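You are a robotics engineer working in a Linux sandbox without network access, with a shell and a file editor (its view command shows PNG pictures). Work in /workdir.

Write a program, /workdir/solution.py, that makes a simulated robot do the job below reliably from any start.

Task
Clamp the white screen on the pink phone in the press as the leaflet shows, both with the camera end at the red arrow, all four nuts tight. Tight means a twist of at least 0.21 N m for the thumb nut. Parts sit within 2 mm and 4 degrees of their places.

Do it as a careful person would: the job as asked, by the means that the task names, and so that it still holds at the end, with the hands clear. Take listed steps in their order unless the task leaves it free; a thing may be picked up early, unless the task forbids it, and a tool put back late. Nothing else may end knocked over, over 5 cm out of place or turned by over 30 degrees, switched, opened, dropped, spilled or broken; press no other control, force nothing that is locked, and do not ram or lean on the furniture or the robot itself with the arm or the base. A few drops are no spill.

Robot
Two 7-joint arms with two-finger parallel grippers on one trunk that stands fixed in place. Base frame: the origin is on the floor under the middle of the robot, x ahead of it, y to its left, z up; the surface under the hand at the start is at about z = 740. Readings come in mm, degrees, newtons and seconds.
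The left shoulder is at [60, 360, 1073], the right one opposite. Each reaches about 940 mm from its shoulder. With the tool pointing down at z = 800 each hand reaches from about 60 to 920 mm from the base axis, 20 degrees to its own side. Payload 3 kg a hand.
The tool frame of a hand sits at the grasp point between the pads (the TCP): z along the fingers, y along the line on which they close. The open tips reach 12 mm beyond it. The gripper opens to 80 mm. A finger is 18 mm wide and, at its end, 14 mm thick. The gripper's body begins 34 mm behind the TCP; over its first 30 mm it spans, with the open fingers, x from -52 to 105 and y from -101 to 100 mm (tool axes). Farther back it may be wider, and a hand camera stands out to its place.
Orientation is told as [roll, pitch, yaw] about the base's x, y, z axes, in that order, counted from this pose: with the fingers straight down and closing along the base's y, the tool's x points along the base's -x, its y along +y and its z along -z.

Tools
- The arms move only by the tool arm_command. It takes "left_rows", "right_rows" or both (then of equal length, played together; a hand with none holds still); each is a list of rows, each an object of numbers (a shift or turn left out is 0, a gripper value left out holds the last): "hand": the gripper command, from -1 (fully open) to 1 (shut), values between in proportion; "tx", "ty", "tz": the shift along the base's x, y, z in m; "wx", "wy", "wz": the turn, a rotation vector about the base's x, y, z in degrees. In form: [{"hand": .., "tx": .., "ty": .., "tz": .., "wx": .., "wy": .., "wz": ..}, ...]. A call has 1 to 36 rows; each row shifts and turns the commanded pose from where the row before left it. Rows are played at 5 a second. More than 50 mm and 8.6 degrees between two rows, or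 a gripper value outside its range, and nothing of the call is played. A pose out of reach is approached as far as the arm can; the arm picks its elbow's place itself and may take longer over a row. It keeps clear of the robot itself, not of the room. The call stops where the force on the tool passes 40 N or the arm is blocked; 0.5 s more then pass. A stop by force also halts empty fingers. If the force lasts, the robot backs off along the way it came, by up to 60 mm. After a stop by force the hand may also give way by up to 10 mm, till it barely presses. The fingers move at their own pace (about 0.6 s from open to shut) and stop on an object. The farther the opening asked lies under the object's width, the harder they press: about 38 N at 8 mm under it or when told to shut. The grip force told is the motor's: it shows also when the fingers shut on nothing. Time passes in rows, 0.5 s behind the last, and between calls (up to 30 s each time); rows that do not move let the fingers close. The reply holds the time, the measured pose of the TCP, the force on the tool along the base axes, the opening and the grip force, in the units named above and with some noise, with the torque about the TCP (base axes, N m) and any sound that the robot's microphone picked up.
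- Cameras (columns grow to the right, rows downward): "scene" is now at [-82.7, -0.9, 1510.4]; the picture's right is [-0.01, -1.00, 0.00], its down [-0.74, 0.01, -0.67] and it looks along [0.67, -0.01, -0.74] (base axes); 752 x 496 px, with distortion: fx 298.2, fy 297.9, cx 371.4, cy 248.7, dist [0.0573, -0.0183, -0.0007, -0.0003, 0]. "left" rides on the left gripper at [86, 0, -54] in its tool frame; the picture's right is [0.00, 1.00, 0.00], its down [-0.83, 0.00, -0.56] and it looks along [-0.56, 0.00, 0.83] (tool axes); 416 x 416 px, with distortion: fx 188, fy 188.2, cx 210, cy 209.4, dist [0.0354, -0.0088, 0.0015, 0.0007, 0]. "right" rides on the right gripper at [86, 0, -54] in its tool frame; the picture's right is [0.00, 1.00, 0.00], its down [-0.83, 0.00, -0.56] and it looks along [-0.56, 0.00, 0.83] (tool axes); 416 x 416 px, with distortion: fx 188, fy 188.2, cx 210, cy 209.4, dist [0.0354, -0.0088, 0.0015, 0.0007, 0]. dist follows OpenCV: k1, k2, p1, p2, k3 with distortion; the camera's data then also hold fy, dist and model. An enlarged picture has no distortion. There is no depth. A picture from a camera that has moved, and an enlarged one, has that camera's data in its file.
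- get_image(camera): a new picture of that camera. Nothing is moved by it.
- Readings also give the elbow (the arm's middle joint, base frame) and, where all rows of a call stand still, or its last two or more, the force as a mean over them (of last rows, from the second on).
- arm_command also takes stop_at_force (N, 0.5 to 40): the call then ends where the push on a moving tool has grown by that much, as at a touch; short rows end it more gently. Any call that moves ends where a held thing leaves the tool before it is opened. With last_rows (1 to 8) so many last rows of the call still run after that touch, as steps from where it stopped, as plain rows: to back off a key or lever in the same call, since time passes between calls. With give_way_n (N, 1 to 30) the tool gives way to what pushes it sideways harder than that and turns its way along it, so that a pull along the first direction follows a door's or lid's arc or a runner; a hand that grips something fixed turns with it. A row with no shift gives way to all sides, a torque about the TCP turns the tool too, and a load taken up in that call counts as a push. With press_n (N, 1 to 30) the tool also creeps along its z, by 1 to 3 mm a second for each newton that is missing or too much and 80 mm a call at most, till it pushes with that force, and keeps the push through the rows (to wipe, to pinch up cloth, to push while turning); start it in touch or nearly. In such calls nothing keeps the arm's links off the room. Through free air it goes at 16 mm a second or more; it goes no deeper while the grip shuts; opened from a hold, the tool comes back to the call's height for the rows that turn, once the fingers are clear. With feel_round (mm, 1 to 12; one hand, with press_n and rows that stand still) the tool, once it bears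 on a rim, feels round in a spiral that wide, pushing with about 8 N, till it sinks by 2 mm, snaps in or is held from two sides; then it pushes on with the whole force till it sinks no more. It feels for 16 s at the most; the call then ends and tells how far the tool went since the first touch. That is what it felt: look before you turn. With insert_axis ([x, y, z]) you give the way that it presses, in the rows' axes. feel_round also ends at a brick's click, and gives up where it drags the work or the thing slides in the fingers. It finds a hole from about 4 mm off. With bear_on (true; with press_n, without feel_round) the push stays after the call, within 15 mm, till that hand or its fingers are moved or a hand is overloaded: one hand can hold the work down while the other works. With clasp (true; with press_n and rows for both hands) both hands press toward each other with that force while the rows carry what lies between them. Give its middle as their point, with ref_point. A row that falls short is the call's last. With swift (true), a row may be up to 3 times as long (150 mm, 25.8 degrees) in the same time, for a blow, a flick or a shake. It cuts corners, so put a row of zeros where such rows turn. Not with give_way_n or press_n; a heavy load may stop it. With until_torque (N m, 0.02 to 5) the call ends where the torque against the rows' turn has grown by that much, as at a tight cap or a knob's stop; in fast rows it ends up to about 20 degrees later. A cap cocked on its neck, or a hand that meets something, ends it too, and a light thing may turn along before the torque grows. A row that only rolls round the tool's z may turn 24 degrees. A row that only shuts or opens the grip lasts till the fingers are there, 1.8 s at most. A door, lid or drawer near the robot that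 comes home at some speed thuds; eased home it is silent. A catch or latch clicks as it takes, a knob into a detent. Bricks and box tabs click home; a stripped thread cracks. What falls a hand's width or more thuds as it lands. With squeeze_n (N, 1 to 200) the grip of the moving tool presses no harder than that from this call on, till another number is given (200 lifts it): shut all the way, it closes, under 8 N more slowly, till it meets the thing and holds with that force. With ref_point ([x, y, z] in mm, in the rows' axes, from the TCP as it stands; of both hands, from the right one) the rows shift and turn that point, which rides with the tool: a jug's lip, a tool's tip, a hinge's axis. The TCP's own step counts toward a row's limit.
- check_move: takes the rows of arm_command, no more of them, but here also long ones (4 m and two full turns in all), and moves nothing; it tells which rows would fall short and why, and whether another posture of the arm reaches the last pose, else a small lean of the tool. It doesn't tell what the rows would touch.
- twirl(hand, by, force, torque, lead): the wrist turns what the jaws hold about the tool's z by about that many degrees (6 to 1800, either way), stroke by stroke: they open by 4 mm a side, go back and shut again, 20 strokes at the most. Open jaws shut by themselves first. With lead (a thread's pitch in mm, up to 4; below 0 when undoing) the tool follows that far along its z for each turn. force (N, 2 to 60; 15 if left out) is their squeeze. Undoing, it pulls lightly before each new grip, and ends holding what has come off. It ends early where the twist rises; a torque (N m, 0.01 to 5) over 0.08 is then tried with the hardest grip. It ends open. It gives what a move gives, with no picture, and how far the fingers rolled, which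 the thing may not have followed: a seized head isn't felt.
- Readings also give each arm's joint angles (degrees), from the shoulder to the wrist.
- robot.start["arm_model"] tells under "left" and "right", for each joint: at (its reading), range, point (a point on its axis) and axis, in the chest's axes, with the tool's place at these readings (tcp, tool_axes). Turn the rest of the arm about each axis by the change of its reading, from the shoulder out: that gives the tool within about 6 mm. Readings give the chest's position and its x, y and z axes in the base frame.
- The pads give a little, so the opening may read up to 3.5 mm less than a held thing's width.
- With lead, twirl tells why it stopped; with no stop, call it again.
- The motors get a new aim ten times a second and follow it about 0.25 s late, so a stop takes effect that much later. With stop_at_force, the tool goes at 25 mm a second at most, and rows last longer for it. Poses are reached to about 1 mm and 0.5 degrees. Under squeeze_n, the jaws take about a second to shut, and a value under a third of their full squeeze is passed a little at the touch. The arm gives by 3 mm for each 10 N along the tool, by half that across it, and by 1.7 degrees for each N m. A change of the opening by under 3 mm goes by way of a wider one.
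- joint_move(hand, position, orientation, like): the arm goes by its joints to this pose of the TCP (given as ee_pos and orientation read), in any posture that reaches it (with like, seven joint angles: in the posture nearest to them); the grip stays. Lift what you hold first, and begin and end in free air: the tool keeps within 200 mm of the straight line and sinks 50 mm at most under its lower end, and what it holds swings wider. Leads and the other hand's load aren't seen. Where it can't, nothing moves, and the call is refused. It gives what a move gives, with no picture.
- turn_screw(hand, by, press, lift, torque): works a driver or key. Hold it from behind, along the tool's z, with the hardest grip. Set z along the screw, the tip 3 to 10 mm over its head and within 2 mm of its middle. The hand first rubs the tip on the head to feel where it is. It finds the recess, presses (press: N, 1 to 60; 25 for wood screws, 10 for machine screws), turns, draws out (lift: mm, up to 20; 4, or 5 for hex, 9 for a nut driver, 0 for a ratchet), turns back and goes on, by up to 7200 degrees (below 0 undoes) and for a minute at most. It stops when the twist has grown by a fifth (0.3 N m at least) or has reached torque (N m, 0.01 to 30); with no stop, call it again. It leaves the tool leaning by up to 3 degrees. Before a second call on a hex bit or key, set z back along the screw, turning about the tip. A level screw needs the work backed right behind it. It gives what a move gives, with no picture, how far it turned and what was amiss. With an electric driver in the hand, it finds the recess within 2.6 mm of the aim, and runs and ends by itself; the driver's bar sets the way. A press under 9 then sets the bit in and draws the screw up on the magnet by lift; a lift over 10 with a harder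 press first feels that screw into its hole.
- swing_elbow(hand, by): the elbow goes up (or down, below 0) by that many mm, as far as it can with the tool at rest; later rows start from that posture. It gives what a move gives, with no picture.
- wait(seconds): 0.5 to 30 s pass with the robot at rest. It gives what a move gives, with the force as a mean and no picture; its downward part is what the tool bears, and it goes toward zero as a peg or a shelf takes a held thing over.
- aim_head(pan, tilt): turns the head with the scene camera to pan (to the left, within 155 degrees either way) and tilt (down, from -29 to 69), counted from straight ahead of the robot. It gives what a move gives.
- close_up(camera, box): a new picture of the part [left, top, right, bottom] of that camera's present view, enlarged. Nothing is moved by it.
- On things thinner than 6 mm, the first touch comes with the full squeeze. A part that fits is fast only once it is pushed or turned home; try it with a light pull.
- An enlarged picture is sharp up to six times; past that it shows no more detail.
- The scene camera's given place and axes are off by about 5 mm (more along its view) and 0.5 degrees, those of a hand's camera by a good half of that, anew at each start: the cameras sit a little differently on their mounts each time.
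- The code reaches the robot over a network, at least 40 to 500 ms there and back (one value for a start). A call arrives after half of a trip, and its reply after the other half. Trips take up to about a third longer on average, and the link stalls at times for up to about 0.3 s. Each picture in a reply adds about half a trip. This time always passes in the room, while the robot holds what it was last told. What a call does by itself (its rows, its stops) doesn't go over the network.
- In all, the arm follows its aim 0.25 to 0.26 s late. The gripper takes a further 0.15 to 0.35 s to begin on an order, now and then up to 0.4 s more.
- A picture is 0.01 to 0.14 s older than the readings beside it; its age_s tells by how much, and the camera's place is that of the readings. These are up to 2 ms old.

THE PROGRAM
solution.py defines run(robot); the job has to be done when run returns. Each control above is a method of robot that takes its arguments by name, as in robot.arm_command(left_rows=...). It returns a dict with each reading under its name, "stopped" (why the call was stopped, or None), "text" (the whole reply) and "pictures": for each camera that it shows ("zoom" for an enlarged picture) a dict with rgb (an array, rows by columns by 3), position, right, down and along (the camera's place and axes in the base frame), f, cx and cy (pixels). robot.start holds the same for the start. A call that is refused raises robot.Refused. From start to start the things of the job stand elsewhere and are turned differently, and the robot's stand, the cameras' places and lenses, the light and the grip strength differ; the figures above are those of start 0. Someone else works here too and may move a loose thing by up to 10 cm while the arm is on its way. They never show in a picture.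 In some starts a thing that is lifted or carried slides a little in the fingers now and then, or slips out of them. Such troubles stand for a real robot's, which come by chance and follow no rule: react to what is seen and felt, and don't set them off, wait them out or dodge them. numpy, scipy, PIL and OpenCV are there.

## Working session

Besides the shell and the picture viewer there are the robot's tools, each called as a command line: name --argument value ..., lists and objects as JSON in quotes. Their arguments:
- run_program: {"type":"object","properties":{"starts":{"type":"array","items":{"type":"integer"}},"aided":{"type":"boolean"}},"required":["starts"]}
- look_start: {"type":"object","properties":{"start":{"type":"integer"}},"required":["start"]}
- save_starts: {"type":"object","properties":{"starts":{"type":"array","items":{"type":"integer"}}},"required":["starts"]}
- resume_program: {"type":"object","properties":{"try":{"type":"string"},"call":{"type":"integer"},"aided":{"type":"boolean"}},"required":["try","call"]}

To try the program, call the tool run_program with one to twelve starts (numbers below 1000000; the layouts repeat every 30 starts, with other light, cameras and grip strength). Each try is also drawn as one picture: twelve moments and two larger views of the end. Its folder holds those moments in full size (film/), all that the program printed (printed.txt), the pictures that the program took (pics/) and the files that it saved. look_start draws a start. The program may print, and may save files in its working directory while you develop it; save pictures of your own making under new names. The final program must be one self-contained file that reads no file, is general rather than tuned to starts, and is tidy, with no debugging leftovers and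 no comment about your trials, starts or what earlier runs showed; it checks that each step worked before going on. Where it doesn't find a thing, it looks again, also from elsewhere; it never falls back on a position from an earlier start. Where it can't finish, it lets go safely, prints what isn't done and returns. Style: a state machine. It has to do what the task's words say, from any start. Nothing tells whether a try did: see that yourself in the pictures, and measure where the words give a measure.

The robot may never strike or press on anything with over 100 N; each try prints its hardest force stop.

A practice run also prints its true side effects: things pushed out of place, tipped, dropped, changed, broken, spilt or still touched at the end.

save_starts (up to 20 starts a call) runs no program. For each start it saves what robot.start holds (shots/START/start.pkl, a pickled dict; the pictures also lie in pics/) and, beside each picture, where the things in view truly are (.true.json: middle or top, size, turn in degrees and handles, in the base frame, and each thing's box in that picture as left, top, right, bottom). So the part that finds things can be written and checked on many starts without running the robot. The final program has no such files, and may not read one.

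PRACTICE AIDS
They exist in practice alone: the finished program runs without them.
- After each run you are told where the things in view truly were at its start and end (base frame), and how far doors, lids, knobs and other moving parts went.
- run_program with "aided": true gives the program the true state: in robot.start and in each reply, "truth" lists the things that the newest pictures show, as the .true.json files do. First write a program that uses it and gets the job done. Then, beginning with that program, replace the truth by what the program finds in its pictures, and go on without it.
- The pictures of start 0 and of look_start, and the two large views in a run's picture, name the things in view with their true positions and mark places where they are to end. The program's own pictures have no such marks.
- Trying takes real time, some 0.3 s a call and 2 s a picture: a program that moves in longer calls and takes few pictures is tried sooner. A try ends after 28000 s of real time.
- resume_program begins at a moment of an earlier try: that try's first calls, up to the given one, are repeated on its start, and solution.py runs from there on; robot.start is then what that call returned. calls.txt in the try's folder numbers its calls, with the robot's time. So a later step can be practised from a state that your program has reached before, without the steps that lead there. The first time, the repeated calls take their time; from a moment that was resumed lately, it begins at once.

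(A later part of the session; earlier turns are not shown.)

```bash
cd /workdir/dev; cat p4_job.py
```

```text
# --------------------------------------------------------------------------- the bench

@dataclass(eq=False)
class Seat:
    """Where a part belongs, in the frame of the press, and the height of the rim it goes in by."""
    name: str
    pose: Pose
    rim: float


def leaflet_steps():
    """The seats of each step of the leaflet, in order."""
    steps = [[Seat("corner stop", Pose.level(x, y, -SOCKET_DEPTH, 90 * i), 0.0) for i, (x, y) in enumerate(SOCKETS)]]
    z = 0.0
    for name in LAYERS:
        steps.append([Seat(name, Pose((0, 0, z)), SHAPES["corner stop"].high[2] - SOCKET_DEPTH)])
        z += SHAPES[name].high[2]
    steps.append([Seat("clamp bar", Pose.level(x, 0, z, 90), POST_HEIGHT) for x, y in POSTS if y > 0])
    z += SHAPES["clamp bar"].high[2]
    steps.append([Seat("thumb nut", Pose((x, y, z)), POST_HEIGHT) for x, y in POSTS])
    return steps


def likenesses(name):
    """The turns after which a part fits its seat just the same."""
    step = {"corner stop": 360, "phone": 360, "screen": 360, "thumb nut": 30}.get(name, 180)
    return [Pose.level(0, 0, 0, yaw) for yaw in range(0, 360, step)]


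class Bench:
    """What is known of the things on the table."""

    def __init__(self):
        self.steps = leaflet_steps()
        self.press = None
        self.leaflet = None
        self.loose = []
        self.homes = []
        self.filled = {}

    @property
    def table_z(self):
        return self.press.p[2] - PRESS_THICKNESS

    @property
    def safe_z(self):
        """A height of the TCP at which whatever it holds passes over everything."""
        return self.press.p[2] + POST_HEIGHT + 54

    @property
    def support_heights(self):
        return self.table_z + np.array([RISER_HEIGHT, 0, BOARD_THICKNESS])

    def open_seats(self):
        """The empty seats of the first step that is not done."""
        empty = ([seat for seat in step if seat not in self.filled] for step in self.steps)
        return next((seats for seats in empty if seats), [])

    def missing(self, name):
        return sum(seat.name == name and seat not in self.filled for step in self.steps for seat in step)

    def fitted(self):
        return [Part(seat.name, self.press * pose) for seat, pose in self.filled.items()]

    def solids(self, without=None):
        """The posts and the parts."""
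        parts = [part for part in self.fitted() + self.loose if part is not without]
        return [post.at(self.press) for post in POST_SOLIDS] + [s for part in parts for s in part.shape.at(part.pose)]

    def tray(self):
        """Room that is left to the tray, beyond the board that holds the bars."""
        homes = [home for home in self.homes if home.name in ("red pad", "pressure plate", "clamp bar")]
        if not homes:
            return []
        pose = homes[0].pose.at_height(self.table_z)
        outward = -np.sign((pose.inverse() * self.press.p)[0])
        return [prism(rectangle(150, 450, x=outward * 230), 0, TRAY_HEIGHT).at(pose)]

    def walls(self, without=None):
        """What the gripper has to keep well away from."""
        parts = [part for part in self.fitted() if part.name not in LAYERS]
        parts += [part for part in self.loose if part is not without]
        return ([post.at(self.press) for post in POST_SOLIDS] + [LEAFLET.at(self.leaflet)] + self.tray()
                + [solid for part in parts for solid in part.shape.at(part.pose)])

    def floors(self):
        """What the fingertips may all but touch."""
        boards = [prism(rectangle(75, home.shape.high[1] + 22), 0, BOARD_THICKNESS).at(home.pose.at_height(self.table_z))
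                  for home in self.homes if home.name not in SMALL_PARTS]
        layers = [solid for part in self.fitted() if part.name in LAYERS for solid in part.shape.at(part.pose)]
        table = prism(rectangle(2000, 2000), self.table_z - 500, self.table_z)
        return [table, PRESS_SLAB.at(self.press)] + boards + layers

    def may_hold_parts(self, place):
        """Whether a place is on the near side of the leaflet and not far from the press."""
        x, y, _ = self.leaflet.inverse() * place
        behind_leaflet = x > 0 and abs(y) < LEAFLET_SIZE[0] / 2 + 60
        return not behind_leaflet and np.linalg.norm((place - self.press.p)[:2]) < 480

    def rests(self, part):
        """Free places where a part can be put down: those where it or its like lay at first."""
        def kind(name):
            return "small" if name in SMALL_PARTS else SHAPES[name].high[1]

        others = self.solids(without=part) + [PRESS_SLAB.at(self.press)]
        poses = [home.pose for home in self.homes if kind(home.name) == kind(part.name)]
        poses = [pose for pose in poses
                 if all(mine.clearance(other) > 12 for mine in part.shape.at(pose) for other in others)]
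        yaws = range(0, 360, 45 if part.name == "corner stop" else 360 if part.name == "thumb nut" else 180)
        return [pose * Pose.level(0, 0, 0, yaw) for pose in poses for yaw in yaws]


# --------------------------------------------------------------------------- planning grips

@dataclass(frozen=True)
class Handle:
    """How a part is gripped: the TCP's height over its underside, its width, and the tool's yaws."""
    height: float
    width: float
    yaws: tuple
    pitches: tuple = (0, 10, -10)
    rolls: tuple = (0,)


HANDLES = {
    "corner stop": Handle(29.0, 20.0, (0, 90, 180, 270)),
    "thumb nut": Handle(14.5, 26.7, tuple(range(15, 360, 30)), pitches=(0,)),
    "clamp bar": Handle(13.5, 20.0, (0, 180), rolls=(0, 8, -8, 15, -15)),
    **{name: Handle(12.4, 58.0, (0, 180)) for name in LAYERS},
}
FINGER_PLAY = 5.0


def grips(name):
    """The poses of the tool, in a part's frame, at which the fingers can shut on it."""
    handle = HANDLES[name]
    return [tool_pose(0, 0, handle.height + 9 * math.sin(math.radians(abs(pitch))), yaw)
            * Pose(R=turn(Y * pitch) @ turn(X * roll))
            for yaw, pitch, roll in itertools.product(handle.yaws, handle.pitches, handle.rolls)]


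def as_held(name, loose):
    """A part's pose in the tool's frame once the pads have squared and centred it."""
    top = SHAPES[name].high[2]
    pivot = loose * (0, 0, max(top / 2, top - 7))
    normal = max((loose.R @ turn(Z * yaw) @ Y for yaw in HANDLES[name].yaws), key=lambda n: n[1])
    rotation = unit(np.cross(normal, Y)) * angle_between(normal, Y)
    return twisted(loose, pivot, np.append(-pivot[1] * Y, rotation))


@dataclass
class Plan:
    """Which hand takes which part by which grip, for a seat or else to put it down for a better grip."""
    cost: float
    arm: Arm
    part: Part
    grip: Pose
    seat: Seat = None
    rest: Pose = None


class Planner:
    """Weighs the ways of moving one kind of part by reach and by the room round the gripper."""

    LEAST_ROOM = 1.5

    def __init__(self, bench, arms, name):
        self.bench, self.arms, self.name = bench, arms, name
        self.opening = HANDLES[name].width + 2 * FINGER_PLAY
        self.floors = bench.floors()
        self.rooms = {}

    def room(self, tool, part):
        key = (part, *tool.p.round(1), *tool.R.round(2).flat)
        if key not in self.rooms:
            hand = gripper_at(tool, self.opening)
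            near = Solid(np.vstack([solid.corners for solid in hand]))

            def gap(solids):
                solids = [solid for solid in solids if near.clearance(solid) < 12]
                return min((mine.clearance(solid) for mine in hand for solid in solids), default=12.0)

            self.rooms[key] = gap(self.bench.walls(without=part)) if gap(self.floors) > -2 else -1.0
        return self.rooms[key]

    def pose_cost(self, arm, tool, part):
        if not arm.reaches(tool) or self.room(tool, part) < self.LEAST_ROOM:
            return math.inf
        return (max(0.0, 9 - self.room(tool, part)) / 2 + np.linalg.norm(yaw_and_lean(tool)[1]) / 10
                + ((arm.wrist_angle(tool) + 45) / 130) ** 4 + max(0.0, arm.stretch(tool) - 745) / 20)

    def placing(self, arm, held, goals, part):
        """The cheapest of the goals for a part that is held so: its cost and the goal."""
        return min(((self.pose_cost(arm, goal * held.inverse(), part), goal) for goal in goals),
                   key=lambda option: option[0], default=(math.inf, None))

    def seat_goals(self, seat):
        return [self.bench.press * seat.pose * likeness for likeness in likenesses(self.name)]

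    def transfer(self, part, start, goals):
        """The cheapest way to take a part from one pose to any of the goals."""
        best = Plan(math.inf, None, part, None)
        for arm, grip in itertools.product(self.arms, grips(self.name)):
            cost = self.pose_cost(arm, start * grip, part) + 0.7 * arm.parked
            if cost < best.cost:
                cost += self.placing(arm, as_held(self.name, grip.inverse()), goals, part)[0]
                if cost < best.cost:
                    best = Plan(cost, arm, part, grip)
        return best

    def direct(self, parts, seats):
        """The first move of the cheapest way of sharing the parts out to the seats, or None."""
        plans = [[dataclasses.replace(self.transfer(part, part.pose, self.seat_goals(seat)), seat=seat)
                  for seat in seats] for part in parts]
        costs = np.minimum([[plan.cost for plan in row] for row in plans], 100.0)
        best = min((plans[i][j] for i, j in zip(*linear_sum_assignment(costs))), key=lambda plan: plan.cost)
        return best if best.cost < math.inf else None

    def by_way_of_rest(self, parts, seats):
        """A move that puts a part down where another grip or the other hand can take it on, or None."""
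        goals = [goal for seat in seats for goal in self.seat_goals(seat)]
        plans = []
        for part in parts:
            for rest in self.bench.rests(part):
                plan = self.transfer(part, part.pose, [rest])
                if plan.cost < math.inf:
                    onward = self.transfer(part, rest, goals).cost
                    plans.append(dataclasses.replace(plan, cost=plan.cost + onward, rest=rest))
        return min((plan for plan in plans if plan.cost < math.inf), key=lambda plan: plan.cost, default=None)


# --------------------------------------------------------------------------- the job

THREAD_PITCH = 1.25
NUT_LEAD_IN = 6.0
SNUG_TORQUE = 0.08
TIGHT_TORQUE = 0.30


class State(enum.Enum):
    FIND_PRESS = enum.auto()
    CALIBRATE = enum.auto()
    SURVEY = enum.auto()
    SEARCH = enum.auto()
    CHOOSE = enum.auto()
    APPROACH = enum.auto()
    GRASP = enum.auto()
    CARRY = enum.auto()
    INSERT = enum.auto()
    PUT_DOWN = enum.auto()
    RUN_NUT_DOWN = enum.auto()
    CHECK_SEAT = enum.auto()
    TIGHTEN = enum.auto()
    RECOVER = enum.auto()
    FINISH = enum.auto()
    END = enum.auto()


class Job:
    """The state machine: each state is the method of its name, and returns the next state."""

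    MOST_SETBACKS = 20
    MOST_STATES = 500

    def __init__(self, robot):
        self.link = Link(robot)
        self.arms = [Arm(self.link, "left"), Arm(self.link, "right")]
        self.scene = SceneCamera(self.link)
        self.bench = Bench()
        self.calibrated = False
        self.plan = None
        self.held = None
        self.goal = None
        self.insertions = 0
        self.tight = set()
        self.setbacks = 0

    def run(self):
        state = State.FIND_PRESS
        for count in itertools.count():
            if state is State.END:
                return
            try:
                state = getattr(self, state.name.lower())()
            except Setback as setback:
                print(f"Setback in {state.name}: {setback}")
                self.setbacks += 1
                state = State.END if state is State.FINISH else State.RECOVER
            if state is State.CHOOSE and count > self.MOST_STATES:
                state = State.FINISH

    # Looking over the bench

    def find_press(self):
        for arm in self.arms:
            arm.park()
        self.locate_press()
        return State.SURVEY if self.calibrated else State.CALIBRATE

    def locate_press(self):
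        bench = self.bench
        z = bench.press.p[2] if bench.press else ROUGH_TABLE_Z + PRESS_THICKNESS
        for view in self.scene.views_of(np.array([620.0, -30.0, z])):
            press = find_press(view, np.array([620.0, -30.0, z]), 380, empty=not bench.filled)
            if press:
                bench.press = press
                return
        raise Setback("the press is not in sight")

    def calibrate(self):
        bench, poses = self.bench, [self.bench.press]
        for arm in reversed(self.arms):
            self.take_turn(arm)
            poses.append(calibrate_camera(arm, poses[-1]))
        if poses[1].gap_to(poses[2]) > 1.5 or abs(poses[1].p[2] - poses[2].p[2]) > 2:
            raise Setback("the two hands do not see the press at one place")
        self.scene.correct(poses[0], poses[2])
        bench.press = poses[2].at_height((poses[1].p[2] + poses[2].p[2]) / 2)
        self.calibrated = True
        return State.SURVEY

    def survey(self):
        bench = self.bench
        for arm in self.arms:
            arm.park()
        for view in self.scene.views_of(bench.press.p - 30 * X):
            leaflet = find_leaflet(view, bench.press)
            if leaflet:
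                break
        else:
            raise Setback("the leaflet is not in sight")
        bench.leaflet = leaflet
        names = [name for name in SHAPES if bench.missing(name)]
        bench.loose = self.find_loose(view, bench.press.p - 60 * X, 440, names, bench.support_heights[:1])
        if not bench.homes:
            bench.homes = [Part(part.name, part.pose) for part in bench.loose]
        return State.CHOOSE

    def find_loose(self, view, centre, reach, names, heights):
        """As many parts of each name as are still wanted, at the most."""
        bench = self.bench
        fitted = bench.fitted()
        parts = []
        slabs = [name for name in names if name not in SMALL_PARTS]
        for z in heights if slabs else ():
            parts += find_slabs(view, np.append(centre[:2], z), reach, slabs, bench.may_hold_parts)
        if len(slabs) < len(names):
            parts += find_small_parts(view, bench.table_z, bench.may_hold_parts,
                                      [part for part in fitted if part.name in SMALL_PARTS], fallen=bool(bench.homes))
        kept = []
        for part in sorted(parts, key=lambda part: -part.quality):
            alike = [other for other in kept + fitted if other.name == part.name]
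            if (part.name in names and sum(other.name == part.name for other in kept) < bench.missing(part.name)
                    and all(part.gap_to(other) > 18 for other in alike)):
                kept.append(part)
        return kept

    def search(self):
        raise Setback("a part is missing")

    def take_turn(self, arm):
        for other in self.arms:
            if other is not arm:
                other.park()

    def measure_press(self, arm, hidden_by=()):
        """Measures the press afresh from where the hand is; tells whether it was found."""
        bench = self.bench
        sockets = [edge for seat in bench.steps[0] if seat not in bench.filled
                   for edge in drawn(rectangle(10.25, 10.25, *seat.pose.p[:2]), 0)]
        shape = Shape(PRESS.solids, PRESS_OUTLINE + sockets, 2.5)
        view = arm.look(box_round(bench.press, shape, 10), bench.solids() + list(hidden_by))
        pose, quality = fit_pose([view], shape, bench.press, on_table(6, 2))
        trace('press', bench.press.inverse() * pose, quality)
        if quality > 0.55:
            bench.press = pose
        return quality > 0.55

    # Taking a part

    def choose(self):
        bench = self.bench
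        seats = bench.open_seats()
        if not seats:
            return State.TIGHTEN
        parts = [part for part in bench.loose if part.name == seats[0].name]
        if not parts:
            return State.SEARCH
        planner = Planner(bench, self.arms, seats[0].name)
        self.plan = planner.direct(parts, seats) or planner.by_way_of_rest(parts, seats)
        if not self.plan:
            raise Setback(f"no hand has room and reach to take the {seats[0].name} to its seat")
        self.insertions = 0
        return State.APPROACH

    def approach(self):
        """Goes over the part, and measures it from there and from just above it."""
        bench, plan = self.bench, self.plan
        arm, part = plan.arm, plan.part
        self.take_turn(arm)
        arm.set_opening(HANDLES[part.name].width + 2 * FINGER_PLAY)
        arm.travel((part.pose * plan.grip).at_height(bench.safe_z), bench.safe_z)
        others = bench.solids(without=part)
        views = [arm.look(box_round(part.pose, part.shape, 22), others)]
        seen = measure_part(views, part, bench.support_heights, 10)
        trace('high ' + part.name, seen.pose, seen.quality)
        if seen.quality < 0.55:
            raise Setback(f"the {part.name} is not where it was")
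        part.pose = seen.pose
        if part.name in ("phone", "screen") and camera_end_sign(views[0], part) < 0:
            part.pose = part.pose * HALF_TURN
            return State.CHOOSE
        tool = part.pose * plan.grip
        if Planner(bench, self.arms, part.name).pose_cost(arm, tool, part) == math.inf:
            return State.CHOOSE
        top = (part.pose * part.shape.corners)[:, 2].max()
        if arm.lower(tool.at_height(top + FINGER_TIP + 12)):
            raise Setback(f"the hand met something above the {part.name}")
        views.append(arm.look(box_round(part.pose, part.shape, 6), others))
        seen = measure_part(views, part, bench.support_heights, 2)
        trace('low ' + part.name, seen.pose, seen.quality)
        if seen.quality < 0.55:
            raise Setback(f"the {part.name} is no longer where it was")
        part.pose = seen.pose
        return State.GRASP

    def grasp(self):
        bench, plan = self.bench, self.plan
        arm, part = plan.arm, plan.part
        tool = part.pose * plan.grip
        if arm.lower(tool, guarded=60) and arm.pose.p[2] > tool.p[2] + 1.5:
            raise Setback(f"the fingers met something beside the {part.name}")
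        arm.set_opening(0)
        self.held = as_held(part.name, arm.pose.inverse() * part.pose)
        self.check_hold()
        bench.loose.remove(part)
        arm.rise(bench.safe_z)
        self.check_hold()
        return State.CARRY if plan.seat else State.PUT_DOWN

    def holds_part(self):
        return self.held is not None and abs(self.plan.arm.opening - HANDLES[self.plan.part.name].width + 1) < 4

    def check_hold(self):
        if not self.holds_part():
            self.held = None
            raise Setback(f"the {self.plan.part.name} is not in the fingers")

    def measure_held(self):
        """Measures how the part lies between the fingers."""
        arm, part = self.plan.arm, self.plan.part
        self.check_hold()
        view = arm.look(box_round(arm.pose * self.held, part.shape, 8))
        pose, quality = measure_in_hand(view, part.shape, arm.pose, self.held)
        trace('held ' + part.name, self.held.inverse() * pose, quality)
        if quality > 0.5:
            self.held = pose

    # Fitting it

    def carry(self):
        """Brings the part over its seat, and measures both."""
        bench, plan = self.bench, self.plan
        arm, part = plan.arm, plan.part

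        def best_goal():
            planner = Planner(bench, self.arms, part.name)
            cost, goal = planner.placing(arm, self.held, planner.seat_goals(plan.seat), part)
            return goal if cost < math.inf else None

        goal = best_goal()
        if goal:
            arm.travel((goal * self.held.inverse()).at_height(bench.safe_z), bench.safe_z)
            self.measure_held()
            if not self.measure_press(arm, part.shape.at(arm.pose * self.held)):
                raise Setback("the press is not where it was")
            goal = best_goal()
        self.goal = goal
        return State.INSERT if goal else State.PUT_DOWN

    def insert(self):
        bench, arm, seat = self.bench, self.plan.arm, self.plan.seat
        tool = self.goal * self.held.inverse()
        depth = seat.rim - seat.pose.p[2]

        def height():
            return (self.goal.inverse() * arm.pose * self.held).p[2]

        self.insertions += 1
        if not arm.lower(tool.moved(Z * (depth + 6)), guarded=15):
            arm.lower(tool.moved(Z * (depth + 3)))
        trace('above', self.goal.inverse() * arm.pose * self.held)
        self.check_hold()
        if seat.name in SMALL_PARTS:
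            arm.feel_into(8 if seat.name == "corner stop" else 5, 4)
        else:
            if arm.move(tool.moved(Z * (depth - 5)), step=1.5, stop_at_force=5) and height() > depth - 4:
                arm.feel_into(8, 3)
            if height() < depth - 2:
                arm.move(tool.moved(-1.5 * Z), step=3, stop_at_force=8)
        trace('seated', self.goal.inverse() * arm.pose * self.held)
        self.check_hold()
        if height() > (depth - NUT_LEAD_IN / 2 if seat.name == "thumb nut" else 2.5):
            print(f"The {seat.name} did not go in; it is lifted and measured again.")
            arm.rise(bench.safe_z, gently=depth + 3)
            return State.CARRY if self.insertions < 3 else State.PUT_DOWN
        self.plan.part.pose = arm.pose * self.held
        self.let_go()
        return State.RUN_NUT_DOWN if seat.name == "thumb nut" else State.CHECK_SEAT

    def let_go(self):
        self.plan.arm.set_opening(HANDLES[self.plan.part.name].width + 2 * FINGER_PLAY)
        self.held = None

    def put_down(self):
        """Sets the held part down on a free place, for a new grip."""
        bench, plan = self.bench, self.plan
        arm, part = plan.arm, plan.part
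        arm.rise(bench.safe_z)
        self.measure_held()
        planner = Planner(bench, self.arms, part.name)
        cost, rest = planner.placing(arm, self.held, [plan.rest] if plan.rest else [], part)
        if cost == math.inf:
            cost, rest = planner.placing(arm, self.held, bench.rests(part), part)
        if cost == math.inf:
            rest = part.pose
        tool = rest * self.held.inverse()
        arm.travel(tool.at_height(bench.safe_z), bench.safe_z)
        self.check_hold()
        if not arm.lower(tool.moved(3 * Z), guarded=40):
            arm.move(tool.moved(-(RISER_HEIGHT + 3) * Z), step=1.5, stop_at_force=4)
        part.pose = arm.pose * self.held
        self.let_go()
        bench.loose.append(part)
        arm.rise(bench.safe_z)
        return State.CHOOSE

    def check_seat(self):
        bench, arm, seat = self.bench, self.plan.arm, self.plan.seat
        arm.rise(bench.safe_z, gently=seat.rim - seat.pose.p[2] + 5)
        shape = SHAPES[seat.name]
        view = arm.look(box_round(self.goal, shape, 10), [s for s in bench.solids() if not overlaps(s, shape, self.goal)])
        pose, quality = fit_pose([view], shape, self.goal, on_table(3, 4))
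        error = self.goal.inverse() * pose
        trace('check ' + seat.name, error, quality)
        if quality < 0.55 or np.linalg.norm(error.p) > 2 or abs(error.yaw) > 4:
            raise Setback(f"the {seat.name} does not sit right")
        bench.filled[seat] = seat.pose
        return State.CHOOSE

    # The nuts

    def nut_tool(self, arm, seat, height):
        """The pose that puts the open fingers round a nut at this height above its seat."""
        place = self.bench.press * seat.pose.p + Z * (height + HANDLES["thumb nut"].height)
        return tool_pose(*place, yaw_and_lean(arm.pose)[0])

    def measure_nut(self, arm, seat, height):
        """How far a nut that is on its post stands above its seat, or None if it is not there."""
        shape = SHAPES["thumb nut"]
        pose = (self.bench.press * seat.pose).moved(Z * height)
        view = arm.look(box_round(pose, shape, 14))
        pose, quality = fit_pose([view], shape, pose, freedoms((0, 0, 7), (0, 0, 15)), freedoms((0.5, 0.5, 0)))
        error = (self.bench.press * seat.pose).inverse() * pose
        trace('nut', error, quality)
        return error.p[2] if quality > 0.5 and np.linalg.norm(error.p[:2]) < 3 else None

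    def run_nut_down(self):
        bench, arm, seat = self.bench, self.plan.arm, self.plan.seat
        height = (self.plan.part.pose.p - self.goal.p)[2]
        for _ in range(8):
            arm.move(self.nut_tool(arm, seat, height), step=2, stop_at_force=7)
            reply = arm.twirl(1800, THREAD_PITCH, SNUG_TORQUE)
            height = self.measure_nut(arm, seat, arm.pose.p[2] - self.goal.p[2] - HANDLES["thumb nut"].height)
            if height is None:
                raise Setback("a nut is not on its post")
            if reply["stopped"] and height < 2:
                bench.filled[seat] = seat.pose
                arm.rise(bench.safe_z, gently=20)
                return State.CHOOSE
        raise Setback("a nut does not run down its post")

    def tighten(self):
        bench = self.bench
        first, second, third, fourth = bench.steps[-1]
        for seat in (first, third, second, fourth):
            if seat not in self.tight:
                place = bench.press * seat.pose.p
                arm = min(self.arms, key=lambda arm: arm.stretch(tool_pose(*place, 0)) + 100 * arm.parked)
                self.take_turn(arm)
                arm.set_opening(HANDLES["thumb nut"].width + 2 * FINGER_PLAY)
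                arm.travel(tool_pose(*place[:2], bench.safe_z, 0), bench.safe_z)
                if not self.measure_press(arm):
                    raise Setback("the press is not where it was")
                if arm.lower(self.nut_tool(arm, seat, 0), guarded=25):
                    raise Setback("the fingers met something beside a nut")
                arm.twirl(720, THREAD_PITCH, TIGHT_TORQUE)
                self.measure_nut(arm, seat, 0)
                arm.rise(bench.safe_z, gently=20)
                self.tight.add(seat)
        return State.FINISH

    # Setbacks and the end

    def recover(self):
        if self.holds_part() and self.setbacks <= self.MOST_SETBACKS + 3:
            self.plan.seat = None
            return State.PUT_DOWN
        if self.setbacks > self.MOST_SETBACKS:
            return State.FINISH
        self.clear_hands()
        return State.FIND_PRESS

    def clear_hands(self):
        self.held = None
        for arm in self.arms:
            if not arm.parked:
                if arm.reading("grasp_force") > 5:
                    arm.set_opening(arm.opening + 2 * FINGER_PLAY)
                arm.rise(self.bench.safe_z if self.bench.press else 900, gently=30)
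                arm.park()

    def finish(self):
        bench = self.bench
        undone = [f"{bench.missing(name)} x {name} not fitted" for name in SHAPES if bench.missing(name)]
        if len(self.tight) < len(POSTS):
            undone.append(f"{len(POSTS) - len(self.tight)} x thumb nut not tight")
        print("Not done: " + ", ".join(undone) if undone else "The screen is clamped and all four nuts are tight.")
        self.clear_hands()
        return State.END


def overlaps(solid, shape, pose):
    return any(solid.clearance(mine) < -1 for mine in shape.at(pose))


def trace(*a):
    pass


def run(robot):
    Job(robot).run()
```

```bash
cd /workdir/dev; cat dbg.py; cat build.py; cat t_plan.py; cat tv.py; cat geo.py
```

```text
import pickle as _pk
_shots=[]
_call=Link.call
def _logged(self,control,**a):
    r=_call(self,control,**a)
    h=a.get('hand') or a.get('camera') or ('left' if 'left_rows' in a else 'right')
    R=self.readings
    if h=='scene':
        if control in('close_up','get_image'): _shots.append(dict(hand=h,pic=r['pictures']['zoom' if control=='close_up' else h]))
        return r
    if control=='close_up':
        _shots.append(dict(hand=h,pic=r['pictures']['zoom'],pos=R[h+'_ee_pos'],ori=R[h+'_orientation'],width=R[h+'_width'],t=R['t']))
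        print(f'  [shot {len(_shots)-1}]')
    else:
        o={k:v for k,v in a.items() if not k.endswith('_rows') and k not in('hand','like','position','orientation')}
        extra=[l for l in r['text'].split('\n') if l and not l.startswith(('left','right','chest','head','t:'))]
        print('  ',control[:5],h[0],o or '',R['t'],R[h+'_ee_pos'],R[h+'_orientation'],'F',R[h+'_force'],'Tz',R[h+'_ft_torque'][2],'w',R[h+'_width'],R[h+'_grasp_force'],'j7',R[h+'_joint angles'][6],r['stopped'] or '',extra or '')
    return r
Link.call=_logged
def dump(): _pk.dump(_shots,open('shots.pkl','wb'))
def ps(p): 
    return f"{p.p.round(1)} yaw {p.yaw:.1f} tilt {p.tilt:.1f}"

np.set_printoptions(suppress=True)
_linit=Link.__init__
def _init(self,robot):
    pics=robot.start.get('pictures') or {}
    if not all(c in pics for c in ('left','right','scene')):
        robot.start['pictures']={c:robot.get_image(camera=c)['pictures'][c] for c in ('left','right','scene')}
    _linit(self,robot)
Link.__init__=_init

import time as _time
_t0=_time.time()
def trace(tag,pose=None,q=None):
    print('#',tag,ps(pose) if pose else '', '' if q is None else f'q{q:.2f}')
def _wrap(name):
    f=getattr(Job,name)
    def g(self):
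        print(f'== {name} [{_time.time()-_t0:.0f}s real, {_time.process_time():.0f} cpu]')
        r=f(self)
        if name=='choose' and self.plan and r is State.APPROACH:
            p=self.plan; t=p.part.pose*p.grip; print('# plan',p.arm.name,p.part.name,p.part.pose.p.round(),'cost',round(p.cost,2),'wrist',round(p.arm.wrist_angle(t)),'lean',yaw_and_lean(t)[1].round(),'seat',p.seat and p.seat.pose.p,'rest',p.rest and p.rest.p)
        if name=='survey': print('# loose',[(p.name[:6],p.pose.p.round().tolist(),round(p.pose.yaw),round(p.pose.tilt),round(p.quality,2)) for p in self.bench.loose],'leaflet',ps(self.bench.leaflet))
        return r
    setattr(Job,name,g)
for _s in State:
    if _s is not State.END: _wrap(_s.name.lower())
def run(robot):
    job=Job(robot)
    try: job.run()
    finally:
        dump(); print('setbacks',job.setbacks); print('.'*10+'\n'+(' '*99+'\n')*25)
import sys,os
d='/workdir/dev/'
src=''.join(open(d+f).read() for f in ['p1_geometry.py','p2_vision.py','p3_arm.py','p4_job.py'] if os.path.exists(d+f))
open(d+'sol.py','w').write(src)
for f in sys.argv[1:]: src+='\n\n'+open(d+f).read()
open('/workdir/solution.py','w').write(src)
import sys,time,json,geo,sol
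from sol import *
from t_scene import truth
class R: pass
NAMES={'corner stop':'corner stop','black rubber pad':'black pad','pink phone body':'phone','white phone screen':'screen','red rubber pad':'red pad','pressure plate':'pressure plate','clamp bar':'clamp bar','thumb nut':'thumb nut'}
PRESS_AT={0:(715,-20,879,-42,-10),1:(677,30,853,-4,-11.7),2:(723,-14,873,45,-1.5),3:(673,32,846,11,3.3),4:(623,37,798,98,-7.2),5:(616,-122,764,-192,-2),6:(669,-81,823,-82,-2.8),7:(667,-82,804,-67,-11),8:(712,-64,881,-123,-10),9:(618,-16,740,-3,-.5)}
import pickle
for s in eval(sys.argv[1]):
    r=R(); r.start=pickle.load(open(f'/workdir/shots/{s}/start.pkl','rb')); job=Job(r); b=job.bench
    v=View(geo.load(f'007_start{s}')[1]); x,y,lx,ly,lyaw=PRESS_AT[s]
    b.press=Pose.level(x,y,754,-90); b.leaflet=Pose.level(lx,ly,740,lyaw)
    b.loose=job.find_loose(v,b.press.p-60*X,440,list(SHAPES),b.support_heights[:1]); b.homes=[Part(p.name,p.pose) for p in b.loose]
    t0=time.time(); o=[]
    for a in job.arms: a.parked=True
    while b.open_seats():
        try: st=job.choose()
        except Setback as e: o.append(str(e)); break
        if st is not State.APPROACH: o.append(st.name); break
        p=job.plan; t=p.part.pose*p.grip
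        for a in job.arms: a.parked=a is not p.arm
        o.append(f"{p.part.name.split()[-1][:4]} {p.arm.name[0]}{p.cost:.1f}"+(f" L{np.linalg.norm(yaw_and_lean(t)[1]):.0f}" if np.linalg.norm(yaw_and_lean(t)[1])>1 else '')+(' REST' if p.rest else ''))
        if p.rest: p.part.pose=p.rest
        else: b.loose.remove(p.part); b.filled[p.seat]=p.seat.pose
    print(s,round(time.time()-t0),'|'.join(o))
import sol,geo,re,cv2,numpy as np
from sol import *
def mount(v): return MOUNT*Pose(v[:3],turn(v[3:6]))
def mounts(run):
    M={}
    for l in open(f'/workdir/runs/{run}/printed.txt'):
        m=re.match(r'calib (\w+) \[([^\]]*)\]',l)
        if m: M[m[1]]=mount(np.array(m[2].split(),float))
    return M
def tool(s): return Pose(s['pos'],Rotation.from_euler('xyz',s['ori'],degrees=True).as_matrix()@TOOL_DOWN)
def view(s,M,extra=()):
    if s['hand']=='scene': return View(s['pic'])
    t=tool(s); return View(s['pic'],t*M[s['hand']],gripper_at(t,s['width'] or 80,False)+list(extra))
def draw(im,v,shape,pose,col=(0,255,0),k=1):
    for so in shape.solids:
        for a,b,_,_ in so.edges:
            p=np.rint(((v.project(pose*np.array([a,b]))+.5)*k-.5)*16).astype(int); cv2.line(im,tuple(p[0]),tuple(p[1]),col,1,cv2.LINE_AA,4)
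def dots(im,v,shape,pose,k=1):
    pr=EdgeProbe(v,shape,pose,.5).find(); e=np.abs(pr.found)/pr.scale
    for p,g,x in zip(pr.pixels,pr.good,e):
        cv2.circle(im,tuple(np.rint(((p+.5)*k-.5)*16).astype(int)),16,(0,255,0) if g and x<max(.45,1.2/pr.scale) else (255,0,0),-1,cv2.LINE_AA,4)
def big(s,k=2): return cv2.resize(np.ascontiguousarray(s['pic']['rgb']),None,fx=k,fy=k,interpolation=cv2.INTER_CUBIC)
def ps(p): return f"{p.p.round(1)} yaw {p.yaw:.1f} tilt {p.tilt:.1f}"
import numpy as np, cv2, pickle
from scipy.spatial.transform import Rotation as Rot
from scipy.optimize import least_squares
from scipy.ndimage import map_coordinates, gaussian_filter
R0=np.diag([-1.,1.,-1.])
class View:
    def __init__(s,pic,delta=None):
        s.rgb=pic['rgb']; s.p0=np.array(pic['position'],float)
        A=np.array([pic['right'],pic['down'],pic['along']],float).T
        U,_,Vt=np.linalg.svd(A); s.A0=U@Vt
        s.f0=pic['f']; s.fy0=pic.get('fy',pic['f']); s.cx=pic['cx']; s.cy=pic['cy']; s.dist=np.array(pic.get('dist',[0]*5),float)
        s.set(np.zeros(6) if delta is None else delta)
    def set(s,d):
        s.p=s.p0+s.A0@d[:3]; s.A=s.A0@Rot.from_rotvec(np.radians(d[3:6])).as_matrix()
        k=1+d[6]/100 if len(d)>6 else 1
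        s.f=s.f0*k; s.fy=s.fy0*k; s.k=k
    def proj(s,P):
        q=(np.asarray(P,float)-s.p)@s.A
        x=q[...,0]/q[...,2]; y=q[...,1]/q[...,2]
        k1,k2,p1,p2,k3=s.dist; r=x*x+y*y; g=1+k1*r+k2*r*r
        xd=x*g+2*p1*x*y+p2*(r+2*x*x); yd=y*g+p1*(r+2*y*y)+2*p2*x*y
        return np.stack([s.cx+s.f*xd,s.cy+s.fy*yd],-1)
    def ray(s,uv):
        uv=np.asarray(uv,float)
        xd=(uv[...,0]-s.cx)/s.f; yd=(uv[...,1]-s.cy)/s.fy
        x,y=xd,yd; k1,k2,p1,p2,k3=s.dist
        for _ in range(6):
            r=x*x+y*y; g=1+k1*r+k2*r*r
            x,y=(xd-2*p1*x*y-p2*(r+2*x*x))/g,(yd-p1*(r+2*y*y)-2*p2*x*y)/g
        return np.stack([x,y,np.ones_like(x)],-1)@s.A.T
    def plane(s,uv,z):
        d=s.ray(uv); return s.p+d*((z-s.p[2])/d[...,2])[...,None]
    def top(s,c,z,half,res):
        n=[int(2*h/res) for h in half]
        X,Y=np.meshgrid(c[0]+half[0]-np.arange(n[0])*res,c[1]+half[1]-np.arange(n[1])*res,indexing='ij')
        uv=s.proj(np.stack([X,Y,np.full_like(X,z)],-1)).astype(np.float32)
        return cv2.remap(s.rgb,uv[...,0],uv[...,1],cv2.INTER_CUBIC)
def load(run): return pickle.load(open(f'/workdir/runs/{run}/shots.pkl','rb'))
def save(img,name='m'): cv2.imwrite(f'/workdir/pics/{name}.png',np.ascontiguousarray(img[...,::-1]) if img.ndim==3 else img)
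def tile(ims,cols):
    H=max(i.shape[0] for i in ims); W=max(i.shape[1] for i in ims)
    M=np.zeros(((len(ims)+cols-1)//cols*H,cols*W,3),np.uint8)
    for k,i in enumerate(ims):
        M[k//cols*H:k//cols*H+i.shape[0],k%cols*W:k%cols*W+i.shape[1]]=i if i.ndim==3 else i[...,None]
    return M
MOUNT=np.array([86.,0,-54]); 
_a=np.radians(34.2); MAX=np.array([[0,1,0],[-np.cos(_a),0,-np.sin(_a)],[-np.sin(_a),0,np.cos(_a)]]).T
def from_tcp(s):
    pic=dict(s['pic']); R=Rot.from_euler('xyz',s['ori'],degrees=True).as_matrix()@R0
    pic['position']=np.array(s['pos'])+R@MOUNT; A=R@MAX
    pic['right'],pic['down'],pic['along']=A.T
    return pic
def rz(a):
    a=np.radians(a); return np.array([[np.cos(a),-np.sin(a),0],[np.sin(a),np.cos(a),0],[0,0,1]])
def edges(v,img,P,N,T,reach,sign,minmag=4):
    uv=v.proj(P); t=v.proj(P+0.1*T)-uv; t/=np.linalg.norm(t,axis=1)[:,None]
    n=np.stack([t[:,1],-t[:,0]],1); o=v.proj(P+0.1*N)-uv; n*=np.sign((n*o).sum(1))[:,None]
    sc=(o*n).sum(1)/0.1
    k=np.arange(-reach,reach+.01,.25)
    pts=uv[:,None,None]+k[None,:,None,None]*n[:,None,None]+np.array([-1,0,1.])[None,None,:,None]*t[:,None,None]
    pr=map_coordinates(img,[pts[...,1],pts[...,0]],order=1,cval=np.nan).mean(2)
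    g=(pr[:,4:]-pr[:,:-4]); g=np.abs(g) if sign==0 else g*sign
    g=np.nan_to_num(g,nan=-1)
    i=np.clip(g.argmax(1),1,g.shape[1]-2); r=np.arange(len(i))
    a,b,c=g[r,i-1],g[r,i],g[r,i+1]
    off=k[i+2]+.25*np.clip(0.5*(a-c)/np.minimum(a-2*b+c,-1e-6),-1,1)
    ok=(b>minmag)&np.isfinite(pr).all(1)
    return uv+off[:,None]*n,n,ok,sc
def box(x0,x1,y0,y1,z0,z1): return np.array([[x,y,z] for x in(x0,x1) for y in(y0,y1) for z in(z0,z1)],float)
def silhouette(v,pieces,step=1.5,hide=()):
    hulls=[]
    for W in pieces:
        uv=v.proj(W); idx=cv2.convexHull(uv.astype(np.float32),returnPoints=False)[:,0]
        hulls.append((idx,uv[idx]))
    out=[]
    for k,(W,(idx,uv)) in enumerate(zip(pieces,hulls)):
        c=uv.mean(0)
        for i,j in zip(idx,np.roll(idx,-1)):
            L=np.linalg.norm(W[j]-W[i]); n=int(L/step)
            if n<1: continue
            for a in (np.arange(n)+.5)/n:
                if min(a,1-a)*L<1: continue
                q=v.proj(W[i]*(1-a)+W[j]*a); t=v.proj(W[j])-v.proj(W[i]); t/=np.linalg.norm(t); nn=np.array([t[1],-t[0]]); nn*=np.sign(nn@(q-c))
                if any(cv2.pointPolygonTest(h[1].astype(np.float32),tuple(q+nn*1.5),False)>=0 for m,h in enumerate(hulls) if m!=k): continue
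                out.append((k,i,j,a,q,nn))
    return out
def search(img,uv,n,reach,sign,minmag=4):
    t=np.stack([n[:,1],-n[:,0]],1)
    k=np.arange(-reach,reach+.01,.25)
    pts=uv[:,None,None]+k[None,:,None,None]*n[:,None,None]+np.array([-1,0,1.])[None,None,:,None]*t[:,None,None]
    pr=map_coordinates(img,[pts[...,1],pts[...,0]],order=1,cval=np.nan).mean(2)
    g=(pr[:,4:]-pr[:,:-4]); g=np.abs(g) if sign==0 else g*sign
    g=np.nan_to_num(g,nan=-1)
    i=np.clip(g.argmax(1),1,g.shape[1]-2); r=np.arange(len(i))
    a,b,c=g[r,i-1],g[r,i],g[r,i+1]
    off=k[i+2]+.25*np.clip(0.5*(a-c)/np.minimum(a-2*b+c,-1e-6),-1,1)
    ok=(b>minmag)&np.isfinite(pr).all(1)
    return uv+off[:,None]*n,ok
```

View /workdir/start0/pics/000_scene.png

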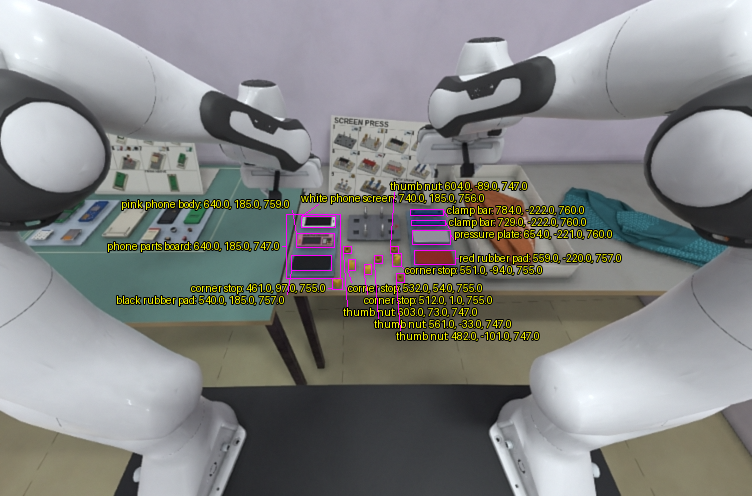

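```bash
cd /workdir/dev; python3 build.py dbg.py
```

```text
(no output)
```

run_program --starts '[0]'

```text
start 0: the program ran to its end; ended at 495 s after 361 calls; force stops 0; side effects: none; picture: runs/015_start0/film.png
truly, at the start (base frame, mm): corner stop middle [532.0, 54.0, 755.0], turned 84.0 degrees; corner stop middle [551.0, -94.0, 755.0], turned -130.0 degrees; corner stop middle [461.0, 97.0, 755.0], turned 145.0 degrees; corner stop middle [512.0, 1.0, 755.0], turned 175.0 degrees; black rubber pad middle [540.0, 185.0, 757.0], turned -90.0 degrees; pink phone body middle [640.0, 185.0, 759.0], turned -90.0 degrees; white phone screen middle [740.0, 185.0, 756.0], turned -90.0 degrees; red rubber pad middle [559.0, -220.0, 757.0], turned -91.0 degrees; pressure plate middle [654.0, -221.0, 760.0], turned -91.0 degrees; clamp bar middle [729.0, -222.0, 760.0], turned -91.0 degrees; clamp bar middle [784.0, -222.0, 760.0], turned -91.0 degrees; thumb nut middle [603.0, 73.0, 747.0], turned 0.0 degrees; thumb nut middle [561.0, -33.0, 747.0], turned 164.0 degrees; thumb nut middle [482.0, -101.0, 747.0], turned 77.0 degrees; thumb nut middle [604.0, -89.0, 747.0], turned -59.0 degrees; phone parts board middle [640.0, 185.0, 747.0], turned -90.0 degrees
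truly, at the end (base frame, mm): corner stop middle [746.0, 44.0, 764.0], turned 0.0 degrees; corner stop middle [746.0, -84.0, 764.0], turned -90.0 degrees; corner stop middle [684.0, 44.0, 764.0], turned 91.0 degrees; corner stop middle [684.0, -84.0, 764.0], turned -179.0 degrees; black rubber pad middle [543.0, 185.0, 757.0], turned -91.0 degrees; pink phone body middle [640.0, 185.0, 759.0], turned -90.0 degrees; white phone screen middle [740.0, 185.0, 756.0], turned -90.0 degrees; red rubber pad middle [559.0, -220.0, 757.0], turned -91.0 degrees; pressure plate middle [654.0, -221.0, 760.0], turned -91.0 degrees; clamp bar middle [729.0, -222.0, 760.0], turned -91.0 degrees; clamp bar middle [784.0, -222.0, 760.0], turned -91.0 degrees; thumb nut middle [603.0, 73.0, 747.0], turned 0.0 degrees; thumb nut middle [561.0, -33.0, 747.0], turned 164.0 degrees; thumb nut middle [482.0, -101.0, 747.0], turned 77.0 degrees; thumb nut middle [604.0, -89.0, 747.0], turned -59.0 degrees; orange staff t-shirt middle [737.0, -487.0, 765.0]
```

```bash
cd /workdir; grep -E '^(==|#|Setback|calib|Not|The|setb)' runs/015_start0/printed.txt | cut -c1-260 | head -120
```

```text
== find_press [0s real, 1 cpu]
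== calibrate [11s real, 4 cpu]
calib right [-0.65 -2.91  2.79 -0.1  -0.18  0.11 -0.93 -0.64 -0.55 -0.07] [714.86 -20.33 753.45] -90.1 536 0.141
calib left [-3.31  0.95 -2.32 -0.49 -0.03  0.21  1.36 -1.95 -0.28 -0.25] [714.95 -20.38 753.18] -90.14 522 0.104
== survey [47s real, 6 cpu]
# loose [('corner', [534.0, 54.0, 739.0], 86, 0, 1.0), ('black ', [543.0, 184.0, 754.0], -90, 0, np.float32(1.0)), ('corner', [553.0, -93.0, 739.0], -131, 0, 0.98), ('corner', [464.0, 96.0, 739.0], 144, 0, 0.97), ('corner', [514.0, 1.0, 739.0], 177, 0, 0.95), 
== choose [66s real, 19 cpu]
# plan right corner stop [514.   1. 739.] cost 0.7 wrist -49 lean [ 0. -0.  0.] seat [ 64. -31.  -5.] rest None
== approach [68s real, 21 cpu]
# high corner stop [512.1   1.4 739.3] yaw 175.3 tilt 0.0 q0.97
# low corner stop [511.9   1.5 739.3] yaw 174.8 tilt 0.0 q0.69
== grasp [83s real, 22 cpu]
== carry [88s real, 22 cpu]
# held corner stop [0.2 1.2 1. ] yaw -1.6 tilt 0.4 q1.00
# press [-0.1  0.4  0. ] yaw 0.1 tilt 0.0 q0.90
== insert [93s real, 23 cpu]
# above [0.2 0.  8.3] yaw 0.2 tilt 0.4 
# seated [0.6 0.4 1.3] yaw -0.0 tilt 0.4 
== check_seat [107s real, 23 cpu]
# check corner stop [ 0.9 -0.6  0. ] yaw 0.4 tilt 0.0 q0.68
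== choose [110s real, 23 cpu]
# plan right corner stop [553. -93. 739.] cost 0.0 wrist -20 lean [ 0. -0.  0.] seat [64. 31. -5.] rest None
== approach [111s real, 24 cpu]
# high corner stop [551.4 -93.9 739.3] yaw -130.1 tilt 0.0 q0.98
# low corner stop [551.3 -93.7 739.3] yaw -130.2 tilt 0.0 q0.73
== grasp [119s real, 25 cpu]
== carry [125s real, 25 cpu]
# held corner stop [ 1.  -0.6  1.3] yaw 0.5 tilt 0.8 q0.99
# press [-0.  -0.1  0. ] yaw 0.1 tilt 0.0 q0.92
== insert [130s real, 25 cpu]
# above [-1.   0.9  8. ] yaw 0.1 tilt 0.2 
# seated [ 0.2 -0.4  1. ] yaw 0.3 tilt 1.2 
== check_seat [145s real, 25 cpu]
# check corner stop [-0.8 -0.1  0. ] yaw -0.3 tilt 0.0 q0.89
== choose [147s real, 25 cpu]
# plan left corner stop [464.  96. 739.] cost 0.71 wrist -3 lean [ 0. -0.  0.] seat [-64. -31.  -5.] rest None
== approach [148s real, 26 cpu]
# high corner stop [460.4  96.3 739.3] yaw 144.3 tilt 0.0 q1.00
# low corner stop [460.4  96.2 739.3] yaw 144.5 tilt 0.0 q0.96
== grasp [158s real, 26 cpu]
== carry [162s real, 26 cpu]
# held corner stop [0.6 0.2 0.6] yaw 0.7 tilt 0.5 q0.70
# press [-0.2 -0.8  0. ] yaw -0.2 tilt 0.0 q0.87
== insert [167s real, 27 cpu]
# above [-0.1  0.3  8.8] yaw -0.1 tilt 0.2 
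# seated [ 0.8 -0.1  0.7] yaw 1.6 tilt 1.0 
== check_seat [179s real, 27 cpu]
# check corner stop [-0.3 -0.1  0. ] yaw 0.7 tilt 0.0 q0.89
== choose [181s real, 27 cpu]
# plan left corner stop [534.  54. 739.] cost 0.6 wrist 29 lean [ 0. -0.  0.] seat [-64.  31.  -5.] rest None
== approach [181s real, 27 cpu]
# high corner stop [532.2  53.6 739.3] yaw 83.8 tilt 0.0 q0.94
# low corner stop [532.1  53.5 739.3] yaw 83.5 tilt 0.0 q0.93
== grasp [189s real, 28 cpu]
== carry [192s real, 28 cpu]
# held corner stop [-0.6  0.9 -1. ] yaw -1.2 tilt 1.1 q0.92
# press [-0.1  0.1  0. ] yaw 0.0 tilt 0.0 q0.97
== insert [198s real, 28 cpu]
# above [ 0.  -0.2  8.7] yaw -0.2 tilt 0.3 
# seated [-0.8  0.1  0.6] yaw -0.7 tilt 0.9 
== check_seat [210s real, 28 cpu]
# check corner stop [ 0.1 -0.8  0. ] yaw -0.0 tilt 0.0 q0.67
== choose [212s real, 29 cpu]
# plan left black pad [543. 184. 754.] cost 2.49 wrist -70 lean [ 0. -0.  0.] seat [0. 0. 0.] rest None
== approach [212s real, 29 cpu]
# high black pad [540.  185.3 754.3] yaw -90.1 tilt 0.0 q0.72
# low black pad [539.8 184.8 754.3] yaw -90.1 tilt 0.0 q0.83
== grasp [219s real, 29 cpu]
Setback in GRASP: the left hand was stopped on its way up (stopped in row 5 (left hand): the held thing left the tool; the commanded pose is now the measured one)
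== recover [223s real, 29 cpu]
== find_press [228s real, 29 cpu]
== survey [230s real, 31 cpu]
Setback in SURVEY: the leaflet is not in sight
== recover [247s real, 34 cpu]
== find_press [247s real, 34 cpu]
== survey [259s real, 39 cpu]
Setback in SURVEY: the leaflet is not in sight
== recover [278s real, 43 cpu]
== find_press [278s real, 43 cpu]
== survey [291s real, 48 cpu]
Setback in SURVEY: the leaflet is not in sight
== recover [313s real, 52 cpu]
== find_press [313s real, 52 cpu]
Setback in FIND_PRESS: the press is not in sight
== recover [348s real, 67 cpu]
== find_press [348s real, 67 cpu]
== survey [363s real, 73 cpu]
Setback in SURVEY: the leaflet is not in sight
== recover [383s real, 77 cpu]
== find_press [383s real, 77 cpu]
== survey [396s real, 82 cpu]
Setback in SURVEY: the leaflet is not in sight
== recover [414s real, 86 cpu]
== find_press [414s real, 86 cpu]
== survey [428s real, 92 cpu]
Setback in SURVEY: the leaflet is not in sight
== recover [446s real, 96 cpu]
== find_press [446s real, 96 cpu]
Setback in FIND_PRESS: the press is not in sight
== recover [477s real, 110 cpu]
== find_press [477s real, 110 cpu]
Setback in FIND_PRESS: the press is not in sight
== recover [508s real, 125 cpu]
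== find_press [508s real, 125 cpu]
== survey [522s real, 130 cpu]
Setback in SURVEY: the leaflet is not in sight
== recover [539s real, 134 cpu]
== find_press [539s real, 134 cpu]
== survey [552s real, 140 cpu]
Setback in SURVEY: the leaflet is not in sight
== recover [569s real, 143 cpu]
== find_press [569s real, 143 cpu]
Setback in FIND_PRESS: the press is not in sight
== recover [600s real, 158 cpu]
== find_press [600s real, 158 cpu]
Setback in FIND_PRESS: the press is not in sight
== recover [631s real, 171 cpu]
== find_press [631s real, 171 cpu]
== survey [644s real, 176 cpu]
Setback in SURVEY: the leaflet is not in sight
```

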